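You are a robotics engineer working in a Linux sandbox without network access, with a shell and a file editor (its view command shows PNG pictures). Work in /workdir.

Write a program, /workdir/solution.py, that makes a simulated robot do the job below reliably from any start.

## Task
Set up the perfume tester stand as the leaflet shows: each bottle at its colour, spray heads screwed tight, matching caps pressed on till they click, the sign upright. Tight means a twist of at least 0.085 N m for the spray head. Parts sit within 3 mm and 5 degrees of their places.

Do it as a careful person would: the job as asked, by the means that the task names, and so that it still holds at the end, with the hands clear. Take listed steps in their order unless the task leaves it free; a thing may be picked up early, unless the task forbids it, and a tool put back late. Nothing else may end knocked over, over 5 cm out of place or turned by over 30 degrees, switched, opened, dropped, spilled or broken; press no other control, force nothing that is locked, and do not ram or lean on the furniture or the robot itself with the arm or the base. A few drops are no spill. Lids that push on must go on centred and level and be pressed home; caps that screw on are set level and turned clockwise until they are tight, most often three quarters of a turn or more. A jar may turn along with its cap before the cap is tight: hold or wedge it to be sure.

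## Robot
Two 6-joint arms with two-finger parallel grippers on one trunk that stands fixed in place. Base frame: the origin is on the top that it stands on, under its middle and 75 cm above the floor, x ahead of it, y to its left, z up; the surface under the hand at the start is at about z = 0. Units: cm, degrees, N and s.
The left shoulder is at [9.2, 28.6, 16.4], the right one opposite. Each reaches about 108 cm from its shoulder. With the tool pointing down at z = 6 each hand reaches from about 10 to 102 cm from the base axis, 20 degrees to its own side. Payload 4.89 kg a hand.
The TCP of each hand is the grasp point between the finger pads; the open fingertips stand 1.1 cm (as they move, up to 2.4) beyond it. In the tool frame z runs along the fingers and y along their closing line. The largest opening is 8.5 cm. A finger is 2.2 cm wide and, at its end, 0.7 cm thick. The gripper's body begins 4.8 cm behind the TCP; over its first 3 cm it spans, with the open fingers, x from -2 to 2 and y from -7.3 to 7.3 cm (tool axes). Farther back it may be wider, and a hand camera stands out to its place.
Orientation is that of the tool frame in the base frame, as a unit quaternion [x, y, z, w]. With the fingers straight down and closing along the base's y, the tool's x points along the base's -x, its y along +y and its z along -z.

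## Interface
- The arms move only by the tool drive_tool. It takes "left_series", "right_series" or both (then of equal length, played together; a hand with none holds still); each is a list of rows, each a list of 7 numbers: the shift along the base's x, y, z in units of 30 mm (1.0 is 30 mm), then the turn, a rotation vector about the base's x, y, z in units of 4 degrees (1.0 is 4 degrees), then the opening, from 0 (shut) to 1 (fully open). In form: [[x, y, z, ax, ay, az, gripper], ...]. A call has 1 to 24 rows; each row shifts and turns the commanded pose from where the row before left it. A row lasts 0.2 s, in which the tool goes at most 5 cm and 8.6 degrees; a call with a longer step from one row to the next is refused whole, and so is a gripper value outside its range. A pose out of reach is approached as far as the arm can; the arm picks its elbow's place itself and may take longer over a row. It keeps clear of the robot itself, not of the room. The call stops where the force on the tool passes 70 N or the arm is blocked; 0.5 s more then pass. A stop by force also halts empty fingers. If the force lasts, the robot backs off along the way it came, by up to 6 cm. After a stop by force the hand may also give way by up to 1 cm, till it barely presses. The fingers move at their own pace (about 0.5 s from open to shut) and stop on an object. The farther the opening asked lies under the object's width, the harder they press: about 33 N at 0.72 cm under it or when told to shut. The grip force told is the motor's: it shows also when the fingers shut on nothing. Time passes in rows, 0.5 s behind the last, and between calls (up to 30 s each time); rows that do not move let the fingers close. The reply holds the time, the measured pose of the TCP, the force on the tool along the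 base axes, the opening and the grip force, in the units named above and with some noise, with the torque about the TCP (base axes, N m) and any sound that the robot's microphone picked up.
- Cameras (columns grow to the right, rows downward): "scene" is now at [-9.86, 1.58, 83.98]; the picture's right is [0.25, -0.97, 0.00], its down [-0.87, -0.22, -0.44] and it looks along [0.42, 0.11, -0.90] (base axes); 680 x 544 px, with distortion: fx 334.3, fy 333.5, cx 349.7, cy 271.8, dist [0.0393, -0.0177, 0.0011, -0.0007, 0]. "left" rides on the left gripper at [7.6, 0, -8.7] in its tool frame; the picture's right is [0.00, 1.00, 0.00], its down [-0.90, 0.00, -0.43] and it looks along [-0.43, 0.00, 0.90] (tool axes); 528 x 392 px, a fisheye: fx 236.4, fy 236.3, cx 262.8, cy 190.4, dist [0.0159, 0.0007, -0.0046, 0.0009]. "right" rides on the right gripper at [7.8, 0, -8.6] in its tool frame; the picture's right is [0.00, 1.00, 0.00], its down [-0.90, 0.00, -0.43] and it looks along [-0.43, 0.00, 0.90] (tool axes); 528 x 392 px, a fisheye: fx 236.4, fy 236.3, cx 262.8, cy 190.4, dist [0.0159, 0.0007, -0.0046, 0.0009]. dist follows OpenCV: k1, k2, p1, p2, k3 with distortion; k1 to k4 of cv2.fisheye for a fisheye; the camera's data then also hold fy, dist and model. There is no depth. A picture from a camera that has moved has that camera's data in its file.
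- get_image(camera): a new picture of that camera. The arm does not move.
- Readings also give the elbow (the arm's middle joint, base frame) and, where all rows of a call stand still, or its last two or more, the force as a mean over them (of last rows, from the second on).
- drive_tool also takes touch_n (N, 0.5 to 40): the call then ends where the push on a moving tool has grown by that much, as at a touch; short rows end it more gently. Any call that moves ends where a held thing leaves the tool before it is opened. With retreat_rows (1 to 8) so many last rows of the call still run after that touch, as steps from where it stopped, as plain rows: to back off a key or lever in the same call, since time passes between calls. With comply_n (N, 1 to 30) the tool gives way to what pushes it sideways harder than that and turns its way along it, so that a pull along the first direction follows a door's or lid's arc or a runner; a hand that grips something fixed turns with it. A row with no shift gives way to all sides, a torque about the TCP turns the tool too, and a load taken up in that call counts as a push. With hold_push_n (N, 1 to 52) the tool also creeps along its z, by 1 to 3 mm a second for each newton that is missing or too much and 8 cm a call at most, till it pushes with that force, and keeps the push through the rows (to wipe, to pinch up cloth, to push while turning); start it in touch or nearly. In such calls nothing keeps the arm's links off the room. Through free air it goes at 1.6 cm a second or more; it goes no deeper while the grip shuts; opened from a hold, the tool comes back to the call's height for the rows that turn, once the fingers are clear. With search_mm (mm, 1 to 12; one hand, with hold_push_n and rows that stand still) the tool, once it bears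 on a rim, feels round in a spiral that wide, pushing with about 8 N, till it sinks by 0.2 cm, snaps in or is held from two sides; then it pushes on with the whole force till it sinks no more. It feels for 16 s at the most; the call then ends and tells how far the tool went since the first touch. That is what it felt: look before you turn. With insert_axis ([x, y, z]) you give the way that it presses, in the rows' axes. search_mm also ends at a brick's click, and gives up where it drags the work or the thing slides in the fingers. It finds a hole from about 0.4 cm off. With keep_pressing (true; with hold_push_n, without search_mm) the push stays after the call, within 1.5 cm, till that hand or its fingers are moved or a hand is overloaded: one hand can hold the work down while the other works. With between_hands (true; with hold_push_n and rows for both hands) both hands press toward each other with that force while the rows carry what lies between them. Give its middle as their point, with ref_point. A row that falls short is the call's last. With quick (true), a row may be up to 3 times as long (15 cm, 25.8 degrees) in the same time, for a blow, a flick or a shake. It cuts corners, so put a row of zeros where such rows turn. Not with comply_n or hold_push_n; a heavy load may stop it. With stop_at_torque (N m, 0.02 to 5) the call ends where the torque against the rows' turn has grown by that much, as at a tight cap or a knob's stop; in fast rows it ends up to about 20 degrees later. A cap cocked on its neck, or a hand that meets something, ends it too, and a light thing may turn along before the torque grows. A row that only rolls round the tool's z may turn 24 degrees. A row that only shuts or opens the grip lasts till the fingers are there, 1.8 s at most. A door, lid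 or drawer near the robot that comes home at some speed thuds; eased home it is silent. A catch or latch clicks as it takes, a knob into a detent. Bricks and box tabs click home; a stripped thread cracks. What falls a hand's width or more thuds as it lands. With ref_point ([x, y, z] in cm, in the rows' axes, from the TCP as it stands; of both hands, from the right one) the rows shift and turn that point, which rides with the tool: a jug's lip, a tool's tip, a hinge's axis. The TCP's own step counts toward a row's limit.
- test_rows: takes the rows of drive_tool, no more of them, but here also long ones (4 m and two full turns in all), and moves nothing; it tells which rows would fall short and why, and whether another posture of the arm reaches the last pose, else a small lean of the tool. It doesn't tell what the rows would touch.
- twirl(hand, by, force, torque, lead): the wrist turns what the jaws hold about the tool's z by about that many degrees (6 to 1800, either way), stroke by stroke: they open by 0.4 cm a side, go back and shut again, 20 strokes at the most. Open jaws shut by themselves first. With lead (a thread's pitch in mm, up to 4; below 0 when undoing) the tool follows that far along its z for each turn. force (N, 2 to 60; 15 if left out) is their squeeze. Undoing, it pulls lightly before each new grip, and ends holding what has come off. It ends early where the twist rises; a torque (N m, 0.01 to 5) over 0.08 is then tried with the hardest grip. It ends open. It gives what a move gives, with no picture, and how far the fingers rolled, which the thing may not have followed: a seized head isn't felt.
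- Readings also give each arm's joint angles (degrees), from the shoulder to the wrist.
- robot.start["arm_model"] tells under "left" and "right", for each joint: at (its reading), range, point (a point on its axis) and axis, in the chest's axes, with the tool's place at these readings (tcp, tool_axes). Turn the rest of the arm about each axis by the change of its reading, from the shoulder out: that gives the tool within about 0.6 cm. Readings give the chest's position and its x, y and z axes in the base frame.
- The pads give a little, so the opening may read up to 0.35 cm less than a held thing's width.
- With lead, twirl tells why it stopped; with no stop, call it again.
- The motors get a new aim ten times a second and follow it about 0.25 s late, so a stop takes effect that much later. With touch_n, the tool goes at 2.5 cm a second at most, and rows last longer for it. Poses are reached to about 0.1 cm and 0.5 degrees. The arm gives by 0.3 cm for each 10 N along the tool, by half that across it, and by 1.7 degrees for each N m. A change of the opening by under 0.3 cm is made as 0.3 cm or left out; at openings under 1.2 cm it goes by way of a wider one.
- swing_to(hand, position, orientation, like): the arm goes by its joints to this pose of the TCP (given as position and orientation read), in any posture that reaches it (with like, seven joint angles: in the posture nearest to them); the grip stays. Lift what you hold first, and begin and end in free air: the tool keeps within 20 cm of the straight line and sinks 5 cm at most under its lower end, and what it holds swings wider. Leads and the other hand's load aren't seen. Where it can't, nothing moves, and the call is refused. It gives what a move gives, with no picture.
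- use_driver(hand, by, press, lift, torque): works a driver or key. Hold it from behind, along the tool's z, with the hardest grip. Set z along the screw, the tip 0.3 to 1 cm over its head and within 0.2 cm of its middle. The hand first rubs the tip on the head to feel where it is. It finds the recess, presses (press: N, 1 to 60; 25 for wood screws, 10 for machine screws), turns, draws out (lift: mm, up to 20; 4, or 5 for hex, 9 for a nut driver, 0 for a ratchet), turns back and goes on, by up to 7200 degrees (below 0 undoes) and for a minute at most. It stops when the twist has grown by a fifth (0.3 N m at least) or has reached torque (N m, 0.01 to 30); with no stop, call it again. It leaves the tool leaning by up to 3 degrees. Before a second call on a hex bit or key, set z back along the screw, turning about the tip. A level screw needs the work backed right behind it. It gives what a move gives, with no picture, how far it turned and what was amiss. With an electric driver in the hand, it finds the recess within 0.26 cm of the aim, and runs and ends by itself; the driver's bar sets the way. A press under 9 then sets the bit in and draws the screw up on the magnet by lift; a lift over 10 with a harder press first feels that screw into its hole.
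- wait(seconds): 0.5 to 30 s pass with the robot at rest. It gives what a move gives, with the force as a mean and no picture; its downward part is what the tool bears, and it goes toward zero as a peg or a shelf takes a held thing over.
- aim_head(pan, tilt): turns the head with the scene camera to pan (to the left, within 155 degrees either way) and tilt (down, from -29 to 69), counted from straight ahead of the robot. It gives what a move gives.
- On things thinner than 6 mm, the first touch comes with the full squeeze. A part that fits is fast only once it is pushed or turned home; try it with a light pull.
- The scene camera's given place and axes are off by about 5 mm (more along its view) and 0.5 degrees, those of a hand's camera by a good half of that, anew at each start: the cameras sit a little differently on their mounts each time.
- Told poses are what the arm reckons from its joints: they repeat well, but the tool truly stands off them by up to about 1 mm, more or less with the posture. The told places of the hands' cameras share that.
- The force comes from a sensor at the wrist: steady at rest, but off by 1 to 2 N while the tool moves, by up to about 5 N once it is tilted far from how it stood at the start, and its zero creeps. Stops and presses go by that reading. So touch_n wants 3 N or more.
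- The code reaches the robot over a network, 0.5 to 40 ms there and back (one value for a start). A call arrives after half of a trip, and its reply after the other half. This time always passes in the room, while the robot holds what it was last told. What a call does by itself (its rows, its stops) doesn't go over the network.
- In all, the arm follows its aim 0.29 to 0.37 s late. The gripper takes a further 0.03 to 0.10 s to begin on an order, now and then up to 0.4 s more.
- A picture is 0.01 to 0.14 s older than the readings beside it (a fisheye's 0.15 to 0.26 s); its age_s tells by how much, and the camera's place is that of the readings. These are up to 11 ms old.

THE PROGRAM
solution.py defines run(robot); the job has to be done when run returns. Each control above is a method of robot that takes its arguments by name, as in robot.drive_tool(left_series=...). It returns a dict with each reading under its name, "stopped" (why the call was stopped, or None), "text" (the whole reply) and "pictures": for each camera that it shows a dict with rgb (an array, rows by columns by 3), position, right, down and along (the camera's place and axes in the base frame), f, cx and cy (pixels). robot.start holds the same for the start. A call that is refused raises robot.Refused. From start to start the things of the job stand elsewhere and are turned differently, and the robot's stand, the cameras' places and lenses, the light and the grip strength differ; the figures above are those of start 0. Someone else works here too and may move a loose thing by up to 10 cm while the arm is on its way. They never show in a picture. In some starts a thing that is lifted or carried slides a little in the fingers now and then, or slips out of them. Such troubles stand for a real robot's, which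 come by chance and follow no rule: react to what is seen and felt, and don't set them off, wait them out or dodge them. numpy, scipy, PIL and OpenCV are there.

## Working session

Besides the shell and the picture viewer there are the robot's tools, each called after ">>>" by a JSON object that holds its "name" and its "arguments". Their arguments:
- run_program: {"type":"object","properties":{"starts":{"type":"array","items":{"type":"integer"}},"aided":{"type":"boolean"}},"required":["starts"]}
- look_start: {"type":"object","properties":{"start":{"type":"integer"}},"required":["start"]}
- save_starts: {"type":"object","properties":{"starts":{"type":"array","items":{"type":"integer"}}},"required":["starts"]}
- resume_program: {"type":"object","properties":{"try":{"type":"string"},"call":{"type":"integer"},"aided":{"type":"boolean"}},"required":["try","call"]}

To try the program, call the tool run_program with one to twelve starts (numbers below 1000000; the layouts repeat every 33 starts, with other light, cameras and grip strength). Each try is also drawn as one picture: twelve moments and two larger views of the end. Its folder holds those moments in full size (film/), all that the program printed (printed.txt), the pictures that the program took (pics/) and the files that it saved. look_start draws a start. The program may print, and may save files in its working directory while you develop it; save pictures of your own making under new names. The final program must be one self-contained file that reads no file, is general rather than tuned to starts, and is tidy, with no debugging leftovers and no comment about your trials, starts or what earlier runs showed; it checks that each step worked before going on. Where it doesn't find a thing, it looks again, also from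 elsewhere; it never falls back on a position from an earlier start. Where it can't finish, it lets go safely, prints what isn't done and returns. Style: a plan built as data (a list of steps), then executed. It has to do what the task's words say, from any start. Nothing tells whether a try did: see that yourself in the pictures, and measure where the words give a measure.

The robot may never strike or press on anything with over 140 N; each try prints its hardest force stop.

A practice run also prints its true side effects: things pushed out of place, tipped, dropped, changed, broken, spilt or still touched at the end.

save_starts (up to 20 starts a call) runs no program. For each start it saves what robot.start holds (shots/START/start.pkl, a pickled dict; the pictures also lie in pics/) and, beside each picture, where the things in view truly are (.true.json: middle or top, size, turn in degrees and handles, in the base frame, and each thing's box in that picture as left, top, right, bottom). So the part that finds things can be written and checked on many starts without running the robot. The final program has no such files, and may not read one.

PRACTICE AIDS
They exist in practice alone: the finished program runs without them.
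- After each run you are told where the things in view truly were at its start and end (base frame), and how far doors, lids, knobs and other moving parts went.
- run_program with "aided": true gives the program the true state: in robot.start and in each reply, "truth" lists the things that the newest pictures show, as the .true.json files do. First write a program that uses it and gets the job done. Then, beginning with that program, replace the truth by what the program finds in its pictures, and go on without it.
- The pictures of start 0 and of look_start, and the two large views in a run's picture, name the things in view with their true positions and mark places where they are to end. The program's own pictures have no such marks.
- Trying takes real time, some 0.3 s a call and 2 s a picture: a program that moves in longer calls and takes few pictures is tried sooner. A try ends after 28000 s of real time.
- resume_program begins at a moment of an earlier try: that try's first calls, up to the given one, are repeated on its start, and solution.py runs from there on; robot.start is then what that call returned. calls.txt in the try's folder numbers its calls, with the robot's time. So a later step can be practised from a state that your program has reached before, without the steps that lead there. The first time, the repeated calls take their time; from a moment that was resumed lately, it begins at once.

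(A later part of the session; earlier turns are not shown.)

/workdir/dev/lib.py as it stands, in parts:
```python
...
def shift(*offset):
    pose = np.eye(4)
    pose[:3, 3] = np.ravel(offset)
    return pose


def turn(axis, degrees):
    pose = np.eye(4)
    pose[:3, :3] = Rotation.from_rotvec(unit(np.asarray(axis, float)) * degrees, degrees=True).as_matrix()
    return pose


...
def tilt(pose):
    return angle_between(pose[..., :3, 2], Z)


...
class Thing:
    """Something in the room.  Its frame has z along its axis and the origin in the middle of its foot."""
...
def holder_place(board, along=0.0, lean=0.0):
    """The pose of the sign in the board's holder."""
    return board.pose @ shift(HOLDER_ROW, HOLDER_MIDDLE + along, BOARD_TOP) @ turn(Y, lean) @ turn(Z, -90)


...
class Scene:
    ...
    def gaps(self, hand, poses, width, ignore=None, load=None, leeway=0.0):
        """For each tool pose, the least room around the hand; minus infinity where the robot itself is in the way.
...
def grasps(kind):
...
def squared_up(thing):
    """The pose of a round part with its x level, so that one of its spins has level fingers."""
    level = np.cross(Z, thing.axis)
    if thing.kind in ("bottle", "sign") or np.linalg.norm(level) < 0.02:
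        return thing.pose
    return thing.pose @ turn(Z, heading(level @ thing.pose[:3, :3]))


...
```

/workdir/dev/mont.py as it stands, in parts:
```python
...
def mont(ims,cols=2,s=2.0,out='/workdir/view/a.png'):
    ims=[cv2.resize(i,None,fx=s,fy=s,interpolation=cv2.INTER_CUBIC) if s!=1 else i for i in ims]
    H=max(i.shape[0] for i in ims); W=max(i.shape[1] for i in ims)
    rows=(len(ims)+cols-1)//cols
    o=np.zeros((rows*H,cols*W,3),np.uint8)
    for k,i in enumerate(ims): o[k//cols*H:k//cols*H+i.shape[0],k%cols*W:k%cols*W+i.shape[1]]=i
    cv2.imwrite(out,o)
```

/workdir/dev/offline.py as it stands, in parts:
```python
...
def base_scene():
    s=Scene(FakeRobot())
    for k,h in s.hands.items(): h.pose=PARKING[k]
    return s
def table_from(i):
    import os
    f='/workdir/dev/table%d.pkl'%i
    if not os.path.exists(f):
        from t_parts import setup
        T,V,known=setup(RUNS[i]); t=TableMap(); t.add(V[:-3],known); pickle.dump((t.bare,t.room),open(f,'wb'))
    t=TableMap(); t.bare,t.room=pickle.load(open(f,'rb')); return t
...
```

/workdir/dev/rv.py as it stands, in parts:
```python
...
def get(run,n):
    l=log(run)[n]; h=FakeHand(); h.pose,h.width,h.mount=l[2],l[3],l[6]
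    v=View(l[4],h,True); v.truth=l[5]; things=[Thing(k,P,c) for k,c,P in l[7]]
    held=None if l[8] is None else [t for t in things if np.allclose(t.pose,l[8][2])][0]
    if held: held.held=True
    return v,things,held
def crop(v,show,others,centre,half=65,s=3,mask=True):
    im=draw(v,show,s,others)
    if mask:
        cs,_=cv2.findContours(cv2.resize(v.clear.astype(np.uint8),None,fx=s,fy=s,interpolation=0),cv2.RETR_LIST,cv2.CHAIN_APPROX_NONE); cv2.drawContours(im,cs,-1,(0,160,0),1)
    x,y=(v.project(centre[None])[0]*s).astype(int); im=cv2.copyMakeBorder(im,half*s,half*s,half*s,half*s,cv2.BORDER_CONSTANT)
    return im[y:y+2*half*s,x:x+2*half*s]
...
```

```bash
cd /workdir/dev; export OMP_NUM_THREADS=1; cat > t_corr.py <<'EOF'
from offline import *
s=base_scene(); s.table=table_from(4); board=Thing('board',shift(30.5,24,0)); h=s.hands['left']
def best(head,lean):
    s.things=[board,Thing('sign',holder_place(board,0,lean)),head]
    G=[g for g in grasps('head') if g.width<2]; P=squared_up(head)
    sp=np.array([turn(Z,a) for a in np.arange(0,360,2.5)])
    tools=(P@sp@np.array([g.pose for g in G])[:,None]).reshape(-1,4,4); ids=np.repeat(np.arange(len(G)),len(sp))
    k=(180-tilt(tools))<40; tools,ids=tools[k],ids[k]
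    g=np.min([s.gaps(h,shift(Z*r)@tools,1.66+0.6,head) for r in (0,0.7,2,4,7,11)],axis=0)
    g2=np.min([s.gaps(h,tools@shift(-Z*r),1.66+0.6,head) for r in (0,0.7,2,4,7,11)],axis=0)
    k=g.argmax(); return '%5.2f/%5.2f(%2.0f%s)'%(g.max(),g2.max(),180-tilt(tools[k]),'c' if tools[k][0,0]<0 else 'f')
for lean in (-4,5):
  print('lean',lean)
  for y in (27,31,35):
    for yaw,xs in ((0,(37.3,37.7,38.2,38.7)),(15,(37.3,37.7,38.2,38.7)),(-15,(37.3,37.7,38.2,38.7)),(28,(38.2,38.7)),(-28,(37.3,37.7))):
        print(y,yaw,*[best(Thing('head',shift(x,y,1.98)@turn(Z,-yaw)@turn(X,-90)@shift(0,0,-5.4)),lean) for x in xs])
EOF
python t_corr.py
```

```text
lean -4
27 0 -0.16/-0.16(20c) -0.16/-0.30(20c) -0.19/-0.29(20c) -0.27/-0.36(20c)
27 15 -0.02/-0.02(10f) -0.04/ 0.11(10f) -0.04/ 0.21(10f) -0.08/ 0.13(10f)
27 -15  0.03/ 0.03(10f)  0.02/ 0.16(10f) -0.05/ 0.16(10f) -0.06/ 0.08(13f)
27 28 -0.59/-0.37(15f) -0.63/-0.48(23c)
27 -28 -0.28/-0.29(10f) -0.19/-0.02(15f)
31 0 -0.43/-0.43( 8c) -0.32/-0.39(10c) -0.33/-0.34(10c) -0.32/-0.38(13c)
31 15 -0.02/-0.02(10f) -0.04/ 0.11(10f) -0.04/ 0.21(10f) -0.08/ 0.13(10f)
31 -15 -0.07/ 0.03(10f) -0.04/ 0.16(10f) -0.09/ 0.16(13f) -0.06/ 0.08(13f)
31 28 -0.59/-0.49(15f) -0.62/-0.53(15f)
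31 -28 -0.52/-0.54(15f) -0.47/-0.41(23c)
35 0  0.35/ 0.20(13f)  0.31/ 0.43(13f)  0.24/ 0.44(15f)  0.23/ 0.37(15f)
35 15 -0.01/-0.02(10f) -0.04/ 0.11(10f) -0.01/ 0.16(10f) -0.06/ 0.09(10f)
35 -15 -0.55/-0.59( 8c) -0.58/-0.62( 8c) -0.57/-0.61( 8c) -0.59/-0.61(10c)
35 28 -0.18/-0.07(15f) -0.24/-0.17(15f)
35 -28 -0.52/-0.54(15f) -0.54/-0.35(18f)
lean 5
27 0  0.35/ 0.20(13c)  0.48/ 0.43(15c)  0.62/ 0.62(18c)  0.55/ 0.55(23c)
27 15 -0.03/-0.05( 5f)  0.13/ 0.11(15c)  0.35/ 0.29(18c)  0.30/ 0.30(18c)
27 -15 -0.09/-0.09(13c)  0.18/ 0.11(15c)  0.37/ 0.33(18c)  0.28/ 0.28(18c)
27 28  0.17/-0.02(18c)  0.16/ 0.07(18c)
27 -28 -0.30/-0.30(10c) -0.10/-0.10( 3f)
31 0  0.35/ 0.20(13c)  0.48/ 0.43(15c)  0.62/ 0.62(18c)  0.49/ 0.49(18c)
31 15 -0.10/-0.10( 3f)  0.13/ 0.11(15c)  0.35/ 0.29(18c)  0.30/ 0.30(18c)
31 -15 -0.09/-0.09(13c)  0.18/ 0.11(15c)  0.37/ 0.33(18c)  0.28/ 0.28(18c)
31 28  0.17/-0.02(18c)  0.16/ 0.07(18c)
31 -28 -0.30/-0.30(10c) -0.12/-0.14(15c)
35 0  0.35/ 0.20(13c)  0.48/ 0.43(15c)  0.46/ 0.44(15c)  0.37/ 0.37(15c)
35 15 -0.10/-0.10( 3f)  0.13/ 0.11(15c)  0.21/ 0.15(15c)  0.15/ 0.15( 8f)
35 -15 -0.09/-0.11(13c)  0.18/ 0.00(15c)  0.37/ 0.33(18c)  0.28/ 0.28(18c)
35 28 -0.08/-0.08(15c) -0.04/-0.04( 5f)
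35 -28 -0.13/-0.13( 5f) -0.12/-0.14(15c)
```

View /workdir/runs/024_start163/film.png

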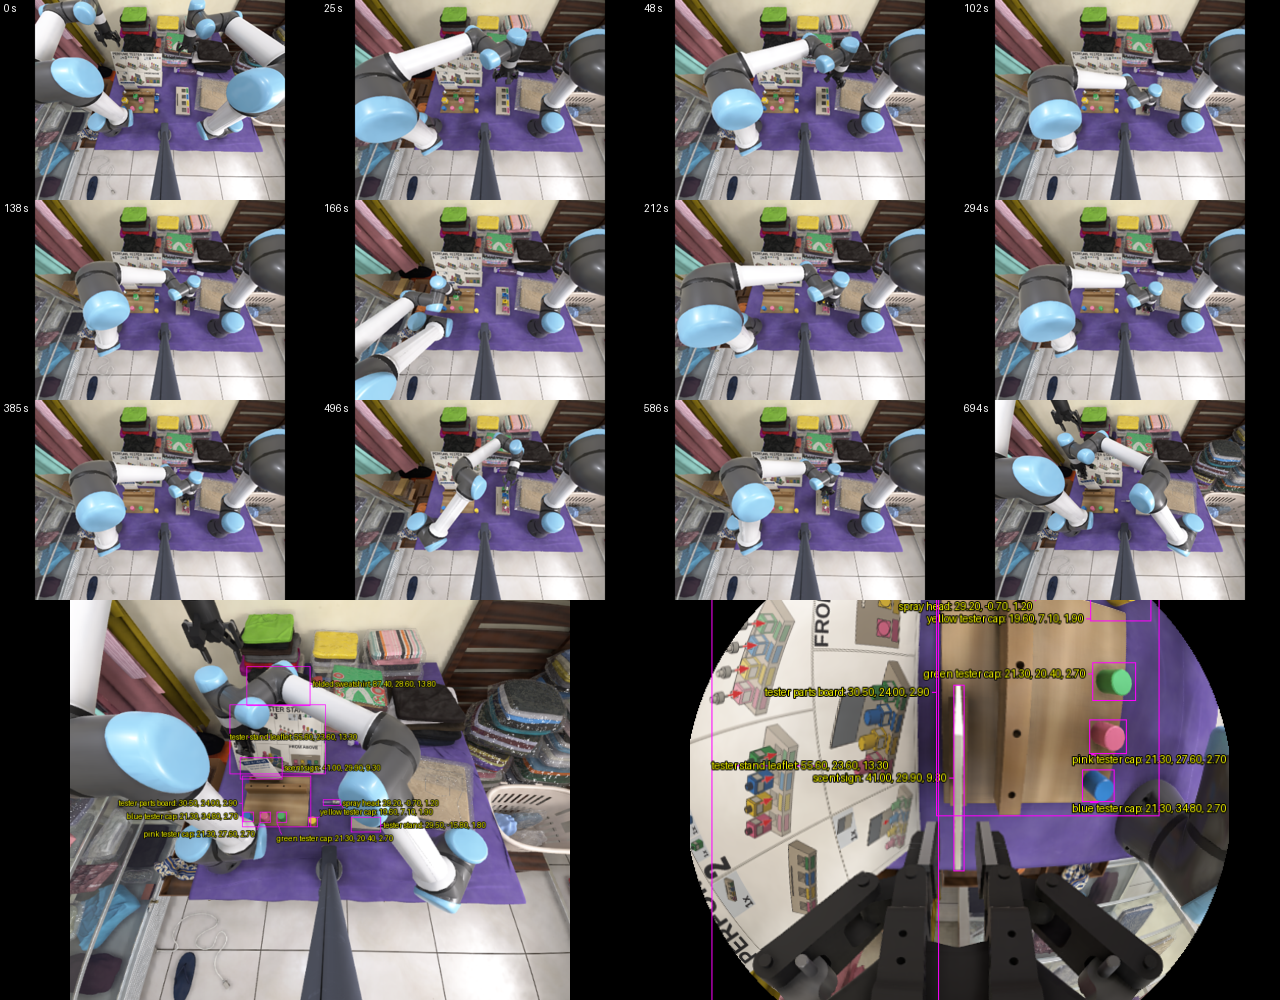

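```bash
cd /workdir; f(){ sed 's/row [0-9]* (\w*): touch was asked.*/T/; s/row 3 (left): it sank and bears.*/sank/' | cut -c1-165; }; sed -n '/## seat the green spray/,/## tighten the green/p' runs/024_start145/trace.txt | f | grep -v "stand d" | head -64; echo ==108; grep -B6 -A4 "76 N" runs/024_start108/trace.txt | f | head -14; echo ==159;  sed -n '/## seat the sign/,$p' runs/024_start159/trace.txt | f | head -8
```

```text
## seat the green spray head t559/w1129
   v31 spray head d [0.07 0.01 0.  ] 0.3 s0.77 err [ 0.03  0.11 -0.02]
  take left spray head(35.03,39.41,1.18|90) lean 15/90 w1.7 o3.1 g[0.5 3.1 5.3]
   v32 grip spray head d [ 0.01 -0.02  0.01] [-0.  -0.   0.1] s0.39 err [0.09 0.12 0.18]
   . 591.3 {'touch_n': 4} z4.41 F [0.4, -0.2, 1.4] T
  let go spray head(16.02,-1.01,1.31|90)
   v33 spray head d [-0.18  0.28  0.  ] 0.1 s0.73 err [-0.18  0.08 -0.02]
  take left spray head(15.82,-0.72,1.18|90) lean 30/60 w2.4 o3.2 g[1.7 0.  6.3]
   v34 grip spray head d [-0.    0.07 -0.02] [ 0.  -0.1  0.2] s0.52 err [-0.11  0.06 -0.12]
   . 632.5 {'touch_n': 5} z10.49 F [-0.7, -2.2, -0.8] the left forearm leant on something, up to 53 N hardest press of base, trunk or arm so far: 53 N
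   . 633.6 {'touch_n': 5} z10.65 F [-0.8, -2.0, -0.8] the left forearm leant on something, up to 101 N hardest press of base, trunk or arm so far: 100 N row 3 (left)
   . 635.1 {'hold_push_n': 5, 'search_mm': 3} z10.75 F [-1.0, -2.1, -1.2] the left forearm leant on something, up to 80 N hardest press of base, trunk or arm so far:
   . 635.9 {} z10.75 F [-1.1, -1.8, -1.1] the left forearm leant on something, up to 20 N hardest press of base, trunk or arm so far: 100 N
   . 637.9 {} z16.55 F [-0.5, -2.1, -1.3] the left forearm leant on something, up to 19 N hardest press of base, trunk or arm so far: 100 N
   v35 grip spray head d [-0.02  0.03 -0.05] [ 0.  -0.1  0.2] s0.60 err [-0.06  0.09 -0.14]
   . 639.1 {} z16.75 F [-0.4, -2.0, -1.3] hardest press of base, trunk or arm so far: 100 N
   . 644.3 {'touch_n': 5} z10.26 F [-1.0, -2.1, -1.0] the left forearm leant on something, up to 33 N hardest press of base, trunk or arm so far: 100 N
   . 645.5 {'touch_n': 5} z10.40 F [-0.7, -2.3, -1.0] the left forearm leant on something, up to 80 N hardest press of base, trunk or arm so far: 100 N row 3 (left):
   . 647.4 {'hold_push_n': 5, 'search_mm': 3} z10.55 F [-0.9, -1.6, -1.1] the left went: [0.05, -0.03, 0.12] the left forearm leant on something, up to 83 N hardest 
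   . 648.2 {} z10.56 F [-1.0, -1.6, -0.9] the left forearm leant on something, up to 20 N hardest press of base, trunk or arm so far: 100 N
   . 650.5 {} z16.54 F [-0.8, -2.5, -1.5] the left forearm leant on something, up to 19 N hardest press of base, trunk or arm so far: 100 N
   v36 grip spray head d [-0.01  0.01 -0.03] [ 0.  -0.1  0.2] s0.62 err [-0.08  0.16 -0.14]
   . 651.6 {} z16.62 F [-0.3, -2.1, -1.2] hardest press of base, trunk or arm so far: 100 N
   v37 grip spray head d [ 0.01 -0.02  0.03] [ 0.  -0.1  0. ] s0.64 err [-0.06  0.11 -0.15]
   . 652.8 {} z16.73 F [-0.3, -2.2, -1.6] hardest press of base, trunk or arm so far: 100 N
   . 658.1 {'touch_n': 5} z10.57 F [-0.6, -1.9, -1.0] the left forearm leant on something, up to 56 N hardest press of base, trunk or arm so far: 100 N
   . 659.3 {'touch_n': 5} z10.67 F [-0.7, -1.9, -1.1] the left forearm leant on something, up to 133 N hardest press of base, trunk or arm so far: 132 N row 3 (left)
   . 660.8 {'hold_push_n': 5, 'search_mm': 3} z10.74 F [-1.2, -1.0, -1.4] the left forearm leant on something, up to 82 N hardest press of base, trunk or arm so far:
   . 661.6 {} z10.74 F [-1.7, -0.9, 0.0] the left forearm leant on something, up to 17 N hardest press of base, trunk or arm so far: 132 N
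   . 663.7 {} z16.65 F [-0.8, -2.5, -1.3] the left forearm leant on something, up to 16 N hardest press of base, trunk or arm so far: 132 N
seat the green spray head: the spray head won't go into its place
   . 664.7 {} z19.65 F [-0.3, -2.1, -1.3] hardest press of base, trunk or arm so far: 132 N
   . 668.8 {} z30.43 F [0.0, -0.5, 0.5] hardest press of base, trunk or arm so far: 132 N
   . 670.9 {} z30.51 F [0.1, 0.4, 0.5] hardest press of base, trunk or arm so far: 132 N
   . 673.0 {} z30.56 F [-0.2, 0.1, 0.3] hardest press of base, trunk or arm so far: 132 N
   . 675.4 {} z30.47 F [0.1, 0.1, 0.5] hardest press of base, trunk or arm so far: 132 N
   . 677.3 {} z30.53 F [0.1, 0.2, 0.9] hardest press of base, trunk or arm so far: 132 N
   . 679.8 {} z30.47 F [-0.1, -0.1, 0.7] hardest press of base, trunk or arm so far: 132 N
   . 682.6 {} z30.49 F [0.1, 0.1, 0.8] hardest press of base, trunk or arm so far: 132 N
## surveyed t683/w1367 v 45 missing [] sign 1 seated 7
   . 687.8 {} z4.89 F [-0.1, -0.3, -0.3] hardest press of base, trunk or arm so far: 132 N
   v45 grip spray head d [ 0.04 -0.04  0.08] [-0.  -0.3 -0.1] s0.67 err [ 0.14 -0.1  -0.01]
   . 688.9 {} z4.91 F [0.0, -0.6, -0.3] hardest press of base, trunk or arm so far: 132 N
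   . 690.4 {'touch_n': 4} z3.57 F [-0.1, -0.7, -0.1] hardest press of base, trunk or arm so far: 132 N
   . 692.2 {'touch_n': 4} z2.96 F [-0.3, -0.2, 0.3] hardest press of base, trunk or arm so far: 132 N T
  let go spray head(32.00,1.98,1.15|90)
   . 693.3 {} z2.95 F [-0.4, -0.2, -0.3] hardest press of base, trunk or arm so far: 132 N
   . 695.1 {} z8.96 F [-0.2, -0.5, -0.7] hardest press of base, trunk or arm so far: 132 N
   . 696.2 {} z11.98 F [-0.3, -0.2, -0.7] hardest press of base, trunk or arm so far: 132 N
   . 699.6 {} z30.55 F [0.5, -0.1, 0.8] hardest press of base, trunk or arm so far: 132 N
   . 701.7 {} z30.43 F [0.3, 0.1, 0.9] hardest press of base, trunk or arm so far: 132 N
   . 704.1 {} z30.54 F [0.3, 0.1, 0.9] hardest press of base, trunk or arm so far: 132 N
   . 706.4 {} z30.44 F [-0.1, -0.1, 0.9] hardest press of base, trunk or arm so far: 132 N
   . 708.4 {} z30.57 F [0.4, 0.0, 0.5] hardest press of base, trunk or arm so far: 132 N
   . 710.9 {} z30.45 F [0.1, -0.4, 1.0] hardest press of base, trunk or arm so far: 132 N
   . 713.6 {} z30.51 F [-0.2, -0.2, 0.3] hardest press of base, trunk or arm so far: 132 N
## surveyed t714/w1416 v 53 missing [] sign 1 seated 7
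## seat the green spray head t714/w1416
   . 727.4 {} z7.79 F [0.7, 0.4, 0.8] hardest press of base, trunk or arm so far: 132 N
   v53 spray head d [0.07 0.01 0.  ] 0.0 s0.80 err [-0.04  0.    0.01]
   . 730.6 {} z7.90 F [-0.4, -0.6, -0.4] hardest press of base, trunk or arm so far: 132 N
   . 733.4 {'touch_n': 6} z3.08 F [-0.5, -0.7, -0.1] hardest press of base, trunk or arm so far: 132 N
  take left spray head(31.86,2.10,1.21|90) lean 29/60 w2.4 o3.5 g[1.7 0.  6.3]
   . 734.5 {} z3.09 F [-0.6, -0.6, 0.2] hardest press of base, trunk or arm so far: 132 N
==108
  take left spray head(31.27,-11.37,7.20|0) lean 0/0 w2.4 o3.6 g[-0.1  0.   7.3]
  let go spray head(31.25,-11.36,7.20|0)
   . 403.8 twirl z10.37 F [0.4, -0.1, -0.2] fingers rolled: 360.0 strokes: 3
   . 438.9 twirl z10.06 F [-0.4, 0.2, -0.8] fingers rolled: 318.0 strokes: 5 stopped: the twist at the wrist rose to the torque asked for
## seat the blue spray head t441/w911
   v26 spray head d [-0.01 -0.02  0.  ] 0.5 s0.67 err [ 0.03 -0.13 -0.02]
   . 471.3 {} z17.21 F [1.0, 0.0, 0.0] row 6 (left): the force on the tool passed its limit at 76 N
seat the blue spray head: the left hand was stopped: stopped in row 6 (left hand): the force on the tool passed its limit at 76 N (the readings are from after the st
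## surveyed t494/w1005 v 34 missing [] sign 1 seated 6
## seat the blue spray head t494/w1005
   v34 spray head d [-0.08  0.04 -0.  ] 0.6 s0.71 err [ 0.   -0.16 -0.03]
  take left spray head(38.50,25.24,1.97|90) lean 7/90 w1.7 o2.5 g[-1.   3.1  5.3]
==159
## seat the sign t924/w1816
   v46 sign d [0. 0. 0.] 0.0 s0.32 err [ 0.21  0.1  -0.06]
seat the sign: the sign isn't where it was
## surveyed t951/w1852 v 54 missing [] sign 1 seated 12
## seat the sign t951/w1852
   v54 sign d [-0.02  0.02  0.  ] 0.1 s0.76 err [ 0.01  0.14 -0.05]
  take left sign(40.41,31.14,8.25|5) lean 5/0 w0.5 o1.9 g[ 0.   0.  14.4]
   v55 grip sign d [0.   0.05 0.  ] [0.4 0.  0.1] s0.63 err [ 0.02  0.13 -0.08]
```

```bash
cd /workdir; f(){ sed 's/row [0-9]* (\w*): touch was asked.*/T/; s/row 3 (left): it sank and bears.*/sank/' | cut -c1-165; }; sed -n '/## seat the blue cap/,/## press the blue/p' runs/024_start101/trace.txt | f | head -40; head -5 runs/024_start110/trace.txt; cd dev; python - <<'EOF'
from rv import *
ims=[]
for n in (0,1,4,5,6,11):
    v,T,_=get('024_start110',n); ims.append(crop(v,[],[],np.array([28,20.4,4.6]),half=60))
mont(ims,3,1)
EOF
```

```text
## seat the blue cap t885/w1755
   v47 blue cap d [0.01 0.01 0.01] 1.4 s0.73 err [-0.08 -0.23  0.04]
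  take left blue cap(21.02,42.67,1.64|90) lean 30/90 w3.8 o5.2 g[0.  1.4 1.9]
   v48 grip blue cap d [0.03 0.03 0.04] [0.  0.  0.1] s0.56 err [-0.14  0.07  0.01]
   . 926.1 {'touch_n': 4} z3.23 F [-0.2, 0.4, 0.1] T
  let go blue cap(16.07,-1.01,1.74|90)
   v49 blue cap d [-0.57 -0.19  0.  ] 0.2 s0.78 err [-0.07 -0.09  0.04]
seat the blue cap: there is no room to grasp the blue cap
## surveyed t955/w1860 v 57 missing [] sign 1 seated 10
## seat the blue cap t955/w1860
   v57 blue cap d [ 0.05 -0.05  0.  ] 0.8 s0.75 err [-0.06 -0.16  0.03]
  take left blue cap(15.44,-1.26,1.63|90) lean 30/120 w3.3 o4.4 g[1.3 0.  1.8]
   . 969.9 {} z6.83 F [-0.3, 0.7, 2.2] row 5 (left): the held thing left the tool; the commanded po
seat the blue cap: the blue cap slipped out of the fingers
## surveyed t989/w1912 v 65 missing [] sign 1 seated 10
## seat the blue cap t989/w1912
   v65 blue cap d [-0.02  0.09  0.01] 0.5 s0.77 err [-0.18  0.    0.04]
seat the blue cap: there is no room to grasp the blue cap
## surveyed t1022/w1955 v 73 missing [] sign 1 seated 10
## seat the blue cap t1022/w1955
   v73 blue cap d [0.   0.01 0.  ] 0.9 s0.75 err [-0.18 -0.06  0.03]
  take left blue cap(15.52,-0.96,1.63|89) lean 29/60 w3.3 o4.4 g[1.3 0.  3.2]
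   v74 grip blue cap d [0.02 0.03 0.05] [-0.  -0.2 -0. ] s0.44 err [-0.04  0.17 -0.05]
  let go blue cap(16.05,-0.99,1.55|90)
   v75 blue cap d [ 0.14 -0.19  0.  ] 1.2 s0.75 err [-0.06 -0.09  0.04]
  take left blue cap(16.14,-1.19,1.64|90) lean 60/30 w3.3 o4.4 g[-0.8  0.   3.9]
   v76 grip blue cap d [ 0.   -0.06  0.05] [ 0.  0. -0.] s0.60 err [-0.07  0.04  0.07]
   . 1081.7 {'touch_n': 4} z4.06 F [0.9, 2.2, -1.5] T
  let go blue cap(16.06,-1.06,1.99|0)
   v77 blue cap d [ 0.01 -0.15  0.  ] 0.0 s0.72 err [-0.09 -0.05  0.  ]
  take left blue cap(16.01,-1.15,1.90|0) lean 0/0 w3.3 o4.7 g[-0.   0.   4.4]
   v78 grip blue cap d [-0.02 -0.05 -0.05] [-0. -0.  0.] s0.44 err [-0.04 -0.03  0.  ]
   v78 stand d [0.03 0.   0.  ] 0.1 s0.88 err [-0.11 -0.06  0.  ]
  let go blue cap(28.88,-12.60,9.36|0)
## press the blue cap t1107/w2077
## surveyed t67/w147 v 16 missing [('bottle', 'pink', 1), ('bottle', 'yellow', 1), ('bottle', 'blue', 1), ('bottle', 'green', 1), ('cap', 'pink', 1), ('cap', 'yellow', 1), ('cap', 'blue', 1), ('cap', 'green', 1), ('head', None, 4)] sign 0 seated 0
## seat the pink bottle t67/w147
seat the pink bottle: the pink bottle is nowhere to be seen
## surveyed t125/w267 v 32 missing [('bottle', 'pink', 1), ('bottle', 'yellow', 1), ('bottle', 'blue', 1), ('bottle', 'green', 1), ('cap', 'pink', 1), ('cap', 'yellow', 1), ('cap', 'blue', 1), ('cap', 'green', 1), ('head', None, 4)] sign 0 seated 0
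## seat the pink bottle t125/w267
```

View /workdir/view/a.png

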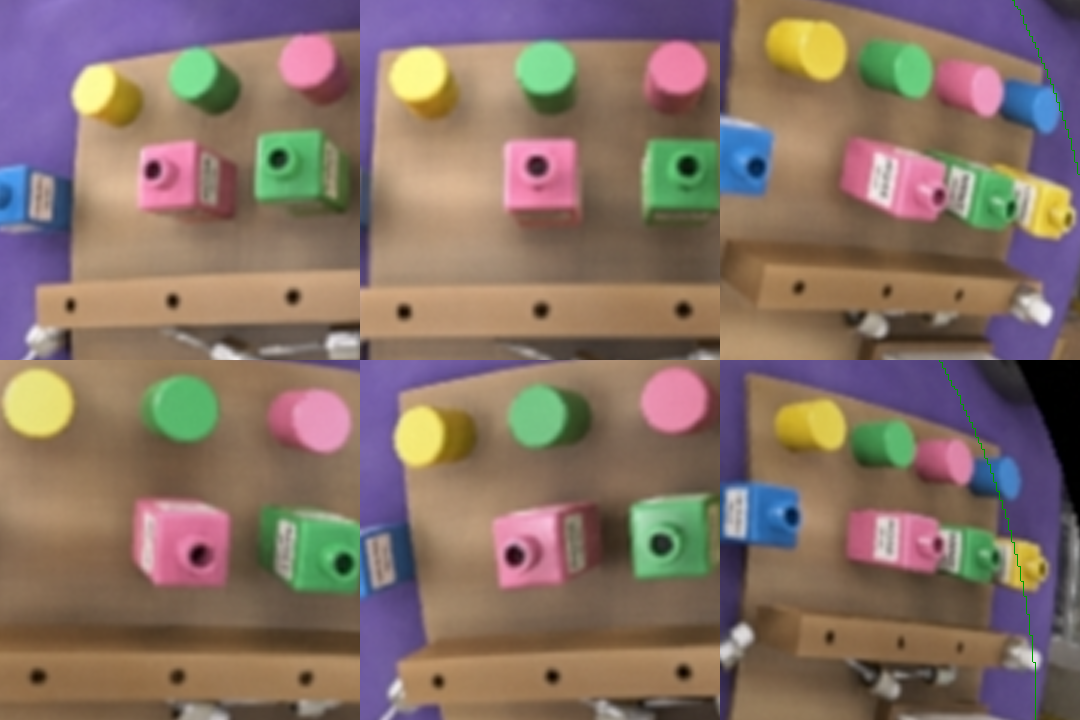

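```bash
cd /workdir; ls; ls src dev; wc -l src/*; cat src/p1*.py src/p2*.py
```

```text
dev
pics
runs
shots
solution.py
src
start0
view
dev:
all_parts.sh
base0.py
base1.py
base2.py
build.sh
cam0.py
data.py
ed.py
exp6.py
exp7.py
exp8.py
heads_in_grip.pkl
hooks.py
layouts.py
lib.py
m1.py
m2.py
m3.py
meas.py
mk.sh
mont.py
offline.py
par.pkl
par2.pkl
par3.pkl
plan_a.txt
plan_b.txt
rv.py
selfdata.py
selffit.py
selffit2.py
selffit3.py
short.py
show.py
summ.py
survey2.py
survey_prog.py
t_corr.py
t_crop.py
t_find.py
t_grip.py
t_parts.py
t_plan.py
t_self.py
t_sign.py
t_tilt.py
table0.pkl
table4.pkl
table5.pkl
table9.pkl
tmp.py

src:
p1_geometry.py
p2_shapes.py
p3_views.py
p4_finding.py
p5_arm.py
p6_hand.py
p7_scene.py
p8_planner.py
p9_job.py
   86 src/p1_geometry.py
  232 src/p2_shapes.py
  193 src/p3_views.py
  198 src/p4_finding.py
  148 src/p5_arm.py
  126 src/p6_hand.py
  300 src/p7_scene.py
  141 src/p8_planner.py
  400 src/p9_job.py
 1824 total
"""Sets up the perfume tester stand: bottles, spray heads, caps and sign, in the leaflet's order.

The hand cameras find every thing by fitting its outline to the pictures.  A small planner picks
grasps and routes that keep clear of all that was seen; parts that lie awkwardly are first moved
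or stood up.  Lengths are in cm, angles in degrees, and poses are 4 x 4 matrices in the base frame.
"""
from contextlib import suppress
from dataclasses import dataclass
from functools import lru_cache, partial
from itertools import product

import cv2
import numpy as np
from scipy import ndimage
from scipy.spatial.distance import cdist
from scipy.spatial.transform import Rotation

X, Y, Z = np.eye(3)


class Setback(Exception):
    """A move or a check went wrong; the step can be tried again after a new look."""


# ---------------------------------------------------------------------------------- poses

def unit(vectors):
    return vectors / (np.linalg.norm(vectors, axis=-1, keepdims=True) + 1e-12)


def shift(*offset):
    pose = np.eye(4)
    pose[:3, 3] = np.ravel(offset)
    return pose


def turn(axis, degrees):
    pose = np.eye(4)
    pose[:3, :3] = Rotation.from_rotvec(unit(np.asarray(axis, float)) * degrees, degrees=True).as_matrix()
    return pose


def turn_about(point, axis, degrees):
    return shift(point) @ turn(axis, degrees) @ shift(-np.asarray(point))


def turn_onto(source, target):
    """The shortest turn that takes one direction onto another."""
    axis = np.cross(source, target)
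    return turn(axis if np.linalg.norm(axis) > 1e-9 else X, angle_between(source, target))


def inverse(pose):
    return np.linalg.inv(pose)


def to_world(pose, points):
    return points @ np.swapaxes(pose[..., :3, :3], -1, -2) + (pose[..., None, :3, 3] if pose.ndim > 2 else pose[:3, 3])


def to_local(pose, points):
    return (points - pose[:3, 3]) @ pose[:3, :3]


def angle_between(a, b):
    return np.degrees(np.arccos(np.clip((unit(a) * unit(b)).sum(-1), -1, 1)))


def turn_between(a, b):
    """The rotation vector, in the base frame, that takes pose a to pose b."""
    return Rotation.from_matrix(b[..., :3, :3] @ np.swapaxes(a[..., :3, :3], -1, -2)).as_rotvec(degrees=True)


def tilt(pose):
    return angle_between(pose[..., :3, 2], Z)


def heading(vector):
    return np.degrees(np.arctan2(vector[1], vector[0]))


def pointing_down(position, yaw=0.0):
    """A tool pose with the fingers down; at yaw 0 the camera is on the side of the robot."""
    return shift(position) @ turn(Z, yaw) @ turn(Y, 180)


# ---------------------------------------------------------------------------------- shapes

COLOURS = ("pink", "yellow", "blue", "green")
BOTTLE_WIDTH, BOTTLE_SHOULDER, BOTTLE_HEIGHT = 3.6, 6.23, 7.6
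CAP_WIDTH, CAP_HEIGHT = 3.27, 3.8
COLLAR_WIDTH, COLLAR_FOOT, COLLAR_TOP, HEAD_HEIGHT = 2.36, 4.57, 6.23, 7.6
SIGN_WIDTH, SIGN_THICKNESS, SIGN_HEIGHT = 12.0, 0.5, 15.0
STAND_TOP, POCKET_FLOOR, SLOT_FLOOR, SLOT_DEPTH = 3.6, 1.2, 1.6, 2.0
POCKET_PITCH, POCKET_ROW, LABEL_ROW, SLOT_ROW = 6.4, -1.2, -4.5, 4.4
BOARD_TOP, RACK_ROW, RACK_TOP, RACK_PITCH = 0.8, 4.3, 5.8, 7.2
HOLDER_ROW, HOLDER_MIDDLE, HOLDER_TOP = 10.5, 7.0, 2.6


class Shape:
    """Solids to keep clear of and edge samples to find in pictures, in a thing's own frame.

    An edge sample has a point, a tangent, the normals of its two faces, a radius of rounding, the
    direction that leaves its paint, and the name of that paint ("own" is the thing's colour).
    """

    def __init__(self):
        self.solids, self._samples = [], []

    def edge(self, points, tangent, faces, outward, paint, radius=0.0):
        vectors = [np.broadcast_to(np.asarray(v, float), points.shape) for v in (points, tangent, *faces, outward)]
        self._samples.append((*vectors, np.full(len(points), radius), np.full(len(points), paint, object)))

    def line(self, a, b, faces, outward, paint, radius=0.0, spacing=0.45):
        count = int(np.clip(np.linalg.norm(b - a) / spacing, 1, 16))
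        steps = (np.arange(count) + 0.5) / count
        self.edge(a + (b - a) * (0.04 + 0.92 * steps)[:, None], unit(b - a), faces, outward, paint, radius)

    def ring(self, centre, radius, paint, up=Z, rounding=0.0, flat=False):
        angles = np.linspace(0, 2 * np.pi, int(np.clip(16 * radius, 4, 24)), endpoint=False)
        radial = np.outer(np.cos(angles), X) + np.outer(np.sin(angles), Y)
        faces, outward = ((up, up), radial) if flat else ((up, radial), up + radial)
        self.edge(centre + radial * (radius - rounding) - up * rounding, np.cross(Z, radial), faces, outward, paint, rounding)

    def patch(self, centre, u, v, paint):
        normal = unit(np.cross(u, v))
        for side, along in ((u, v), (-u, v), (v, u), (-v, u)):
            self.line(centre + side - along, centre + side + along, (normal, normal), unit(side), paint)

    def box(self, low, high, paint, rounding=0.0):
        centre, half = np.add(high, low) / 2, np.subtract(high, low) / 2
        self.solids.append((False, centre, half))
        for k, a, b in product(range(3), (1, -1), (1, -1)):
            along, first, second = np.roll(np.eye(3), -k, axis=0) * [[1], [a], [b]]
            middle, reach = centre + (first + second) * (half - rounding), along * (half - rounding)
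            self.line(middle - reach, middle + reach, (first, second), first + second, paint, rounding)

    def cylinder(self, low, high, radius, paint, ends=(-1, 1), rounding=0.0):
        self.solids.append((True, Z * (low + high) / 2, np.array([radius, radius, (high - low) / 2])))
        for side in (1, -1):
            self.line(Z * low, Z * high, (0 * Z, 0 * Z), side * X, paint, side * radius, spacing=0.3)
        for end in ends:
            self.ring(Z * (high if end > 0 else low), radius, paint, Z * end, rounding if end > 0 else 0.0)

    def finished(self):
        (self.points, self.tangents, self.first, self.second, self.outward,
         self.radii, self.paints) = (np.concatenate(column) for column in zip(*self._samples))
        corners = np.array([c + s * h for _, c, h in self.solids for s in (1, -1)])
        self.centre = (corners.max(0) + corners.min(0)) / 2
        self.reach = np.linalg.norm(corners.max(0) - self.centre)
        return self

    def distance(self, points):
        """Signed distance from points of the own frame to the solids."""
        nearest = np.inf
        for is_round, centre, half in self.solids:
            x, y, z = np.moveaxis(np.abs(points - centre), -1, 0)
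            gaps = (np.hypot(x, y) - half[0], z - half[2]) if is_round else (x - half[0], y - half[1], z - half[2])
            outside = np.sqrt(sum(np.maximum(gap, 0) ** 2 for gap in gaps))
            nearest = np.minimum(nearest, outside + np.minimum(np.maximum.reduce(gaps), 0))
        return nearest

    def depth(self, eye, ways, grow):
        """How far each ray from the eye goes till it meets the solids, grown by so much."""
        nearest, ways = np.full(len(ways), np.inf), ways + 1e-9
        for is_round, centre, half in self.solids:
            start, half = eye - centre, half + grow
            a, b = (-half - start) / ways, (half - start) / ways
            enter, leave = np.minimum(a, b).max(1), np.maximum(a, b).min(1)
            if is_round:
                square, mixed = (ways[:, :2] ** 2).sum(1), ways[:, :2] @ start[:2]
                root = np.sqrt(np.maximum(mixed ** 2 - square * (start[:2] @ start[:2] - half[0] ** 2), 0))
                enter, leave = np.maximum(enter, (-mixed - root) / square), np.minimum(leave, (root - mixed) / square)
            nearest = np.where((leave > enter) & (enter > 0), np.minimum(nearest, enter), nearest)
        return nearest

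    def outline(self, eye):
        """The edge samples that face the eye: their numbers, points and ways out of their paint."""
        sight = eye - self.points
        across = np.cross(self.tangents, sight)
        span, length = np.linalg.norm(across, axis=1), np.linalg.norm(sight, axis=1)
        limb = ~self.first.any(1)
        toward = unit(np.cross(across, self.tangents))
        across = unit(across) * np.sign(np.where(limb, self.radii, (across * self.outward).sum(1)))[:, None]
        radii = np.abs(self.radii)[:, None]
        points = self.points + radii * unit(across + toward * radii / span[:, None])
        first, second = ((sight * face).sum(1) / length for face in (self.first, self.second))
        flat = (self.first == self.second).all(1)
        shown = limb | (np.maximum(first, second) > 0.2) & (flat | (first * second < 0) | (self.radii == 0))
        crease = ~flat & (np.minimum(first, second) > 0)
        chosen = np.flatnonzero(shown & (span > 0.3 * length))
        return chosen, points[chosen], across[chosen], crease[chosen]


def pocket_x(colour):
    return (COLOURS.index(colour) - 1.5) * POCKET_PITCH


def bottle_shape():
    shape, half = Shape(), BOTTLE_WIDTH / 2
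    shape.box((-half, -half, 0), (half, half, BOTTLE_SHOULDER), "own", rounding=0.32)
    shape.cylinder(BOTTLE_SHOULDER, BOTTLE_HEIGHT, 0.88, "own", ends=(1,), rounding=0.05)
    shape.ring(Z * BOTTLE_HEIGHT, 0.57, "dark", flat=True)
    for face in (X, -X, Y, -Y):
        shape.patch(face * half + Z * 4.25, np.cross(Z, face) * 1.41, Z * 1.13, "white")
    return shape.finished()


def cap_shape():
    shape = Shape()
    shape.cylinder(0, CAP_HEIGHT, CAP_WIDTH / 2, "own", rounding=0.19)
    return shape.finished()


def head_shape():
    shape = Shape()
    shape.cylinder(0, COLLAR_FOOT, 0.16, "grey", ends=(-1,))
    shape.cylinder(COLLAR_FOOT, COLLAR_TOP, COLLAR_WIDTH / 2, "grey")
    shape.cylinder(COLLAR_TOP, HEAD_HEIGHT, 0.69, "grey", ends=(1,), rounding=0.07)
    return shape.finished()


def sign_shape():
    shape, half = Shape(), np.array([SIGN_WIDTH, SIGN_THICKNESS, 0]) / 2
    shape.box(-half, half + Z * SIGN_HEIGHT, "grey")
    for face in (Y, -Y):
        shape.patch(face * half + Z * 13.53, np.cross(Z, face) * 5.77, Z * 1.25, "dark")
    return shape.finished()


def stand_shape():
    shape = Shape()
    shape.box((-13.5, -5.8, 0), (13.5, 5.8, STAND_TOP), "grey")
    for colour in COLOURS:
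        shape.patch(np.array([pocket_x(colour), POCKET_ROW, STAND_TOP]), X * 1.87, Y * 1.87, "any")
        shape.patch(np.array([pocket_x(colour), LABEL_ROW, STAND_TOP]), X * 2.49, Y * 0.89, colour)
    shape.patch(np.array([0, SLOT_ROW, STAND_TOP]), X * 6.05, Y * 0.29, "dark")
    return shape.finished()


def board_shape():
    shape = Shape()
    shape.box((-12.5, -14.5, 0), (12.5, 14.5, BOARD_TOP), "wood")
    shape.box((RACK_ROW - 1.3, -13.5, BOARD_TOP), (RACK_ROW + 1.3, 13.5, RACK_TOP), "any")
    shape.box((HOLDER_ROW - 1.1, HOLDER_MIDDLE - 7, BOARD_TOP), (HOLDER_ROW + 1.1, HOLDER_MIDDLE + 7, HOLDER_TOP), "any")
    for k in range(4):
        shape.ring(np.array([RACK_ROW, (k - 1.5) * RACK_PITCH, RACK_TOP]), 0.41, "dark", flat=True)
    return shape.finished()


def mast_shape():
    shape = Shape()
    shape.cylinder(0, 10.5, 7.6, "dark")
    shape.box((-14, -5, 0), (1.5, 3.5, 90), "dark")
    return shape.finished()


SHAPES = {"bottle": bottle_shape(), "cap": cap_shape(), "head": head_shape(), "sign": sign_shape(),
          "stand": stand_shape(), "board": board_shape(), "mast": mast_shape()}


@dataclass(eq=False)
class Thing:
    """Something in the room.  Its frame has z along its axis and the origin in the middle of its foot."""
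    kind: str
    pose: np.ndarray
    colour: str = None
    held: bool = False
    clicked: bool = False
    screwed: float = 0.0

    @property
    def shape(self):
        return SHAPES[self.kind]

    @property
    def centre(self):
        return to_world(self.pose, self.shape.centre)

    @property
    def axis(self):
        return self.pose[:3, 2]

    def paint_numbers(self, samples):
        return np.array([PAINTS.index(self.colour if name == "own" else name) for name in self.shape.paints[samples]])

    def at(self, pose):
        return Thing(self.kind, pose, self.colour, self.held)

    def distance(self, points):
        return self.shape.distance(to_local(self.pose, points))

    def depth(self, eye, ways, grow):
        depths, sight = np.full(len(ways), np.inf), self.centre - eye
        near = np.flatnonzero(sight @ sight - (ways @ sight) ** 2 < (self.shape.reach + grow) ** 2)
        if len(near):
            depths[near] = self.shape.depth(to_local(self.pose, eye), ways[near] @ self.pose[:3, :3], grow)
        return depths

    def __str__(self):
        name = "spray head" if self.kind == "head" else self.kind
        return f"{self.colour} {name}" if self.colour else name


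@lru_cache
def hull_points(kind):
    """Points on the surface of a part, to keep it clear of other things while it is carried."""
    points = []
    for is_round, centre, half in SHAPES[kind].solids:
        axes = [np.linspace(-1, 1, int(np.ceil(2 * h / 1.3)) + 1) for h in half]
        if is_round:
            grid = [(np.cos(a), np.sin(a), z) for a in np.arange(8) * np.pi / 4 for z in axes[2]]
        else:
            grid = [p for p in product(*axes) if np.abs(p).max() == 1]
        points.append(centre + half * np.array(grid))
    return np.concatenate(points)
```

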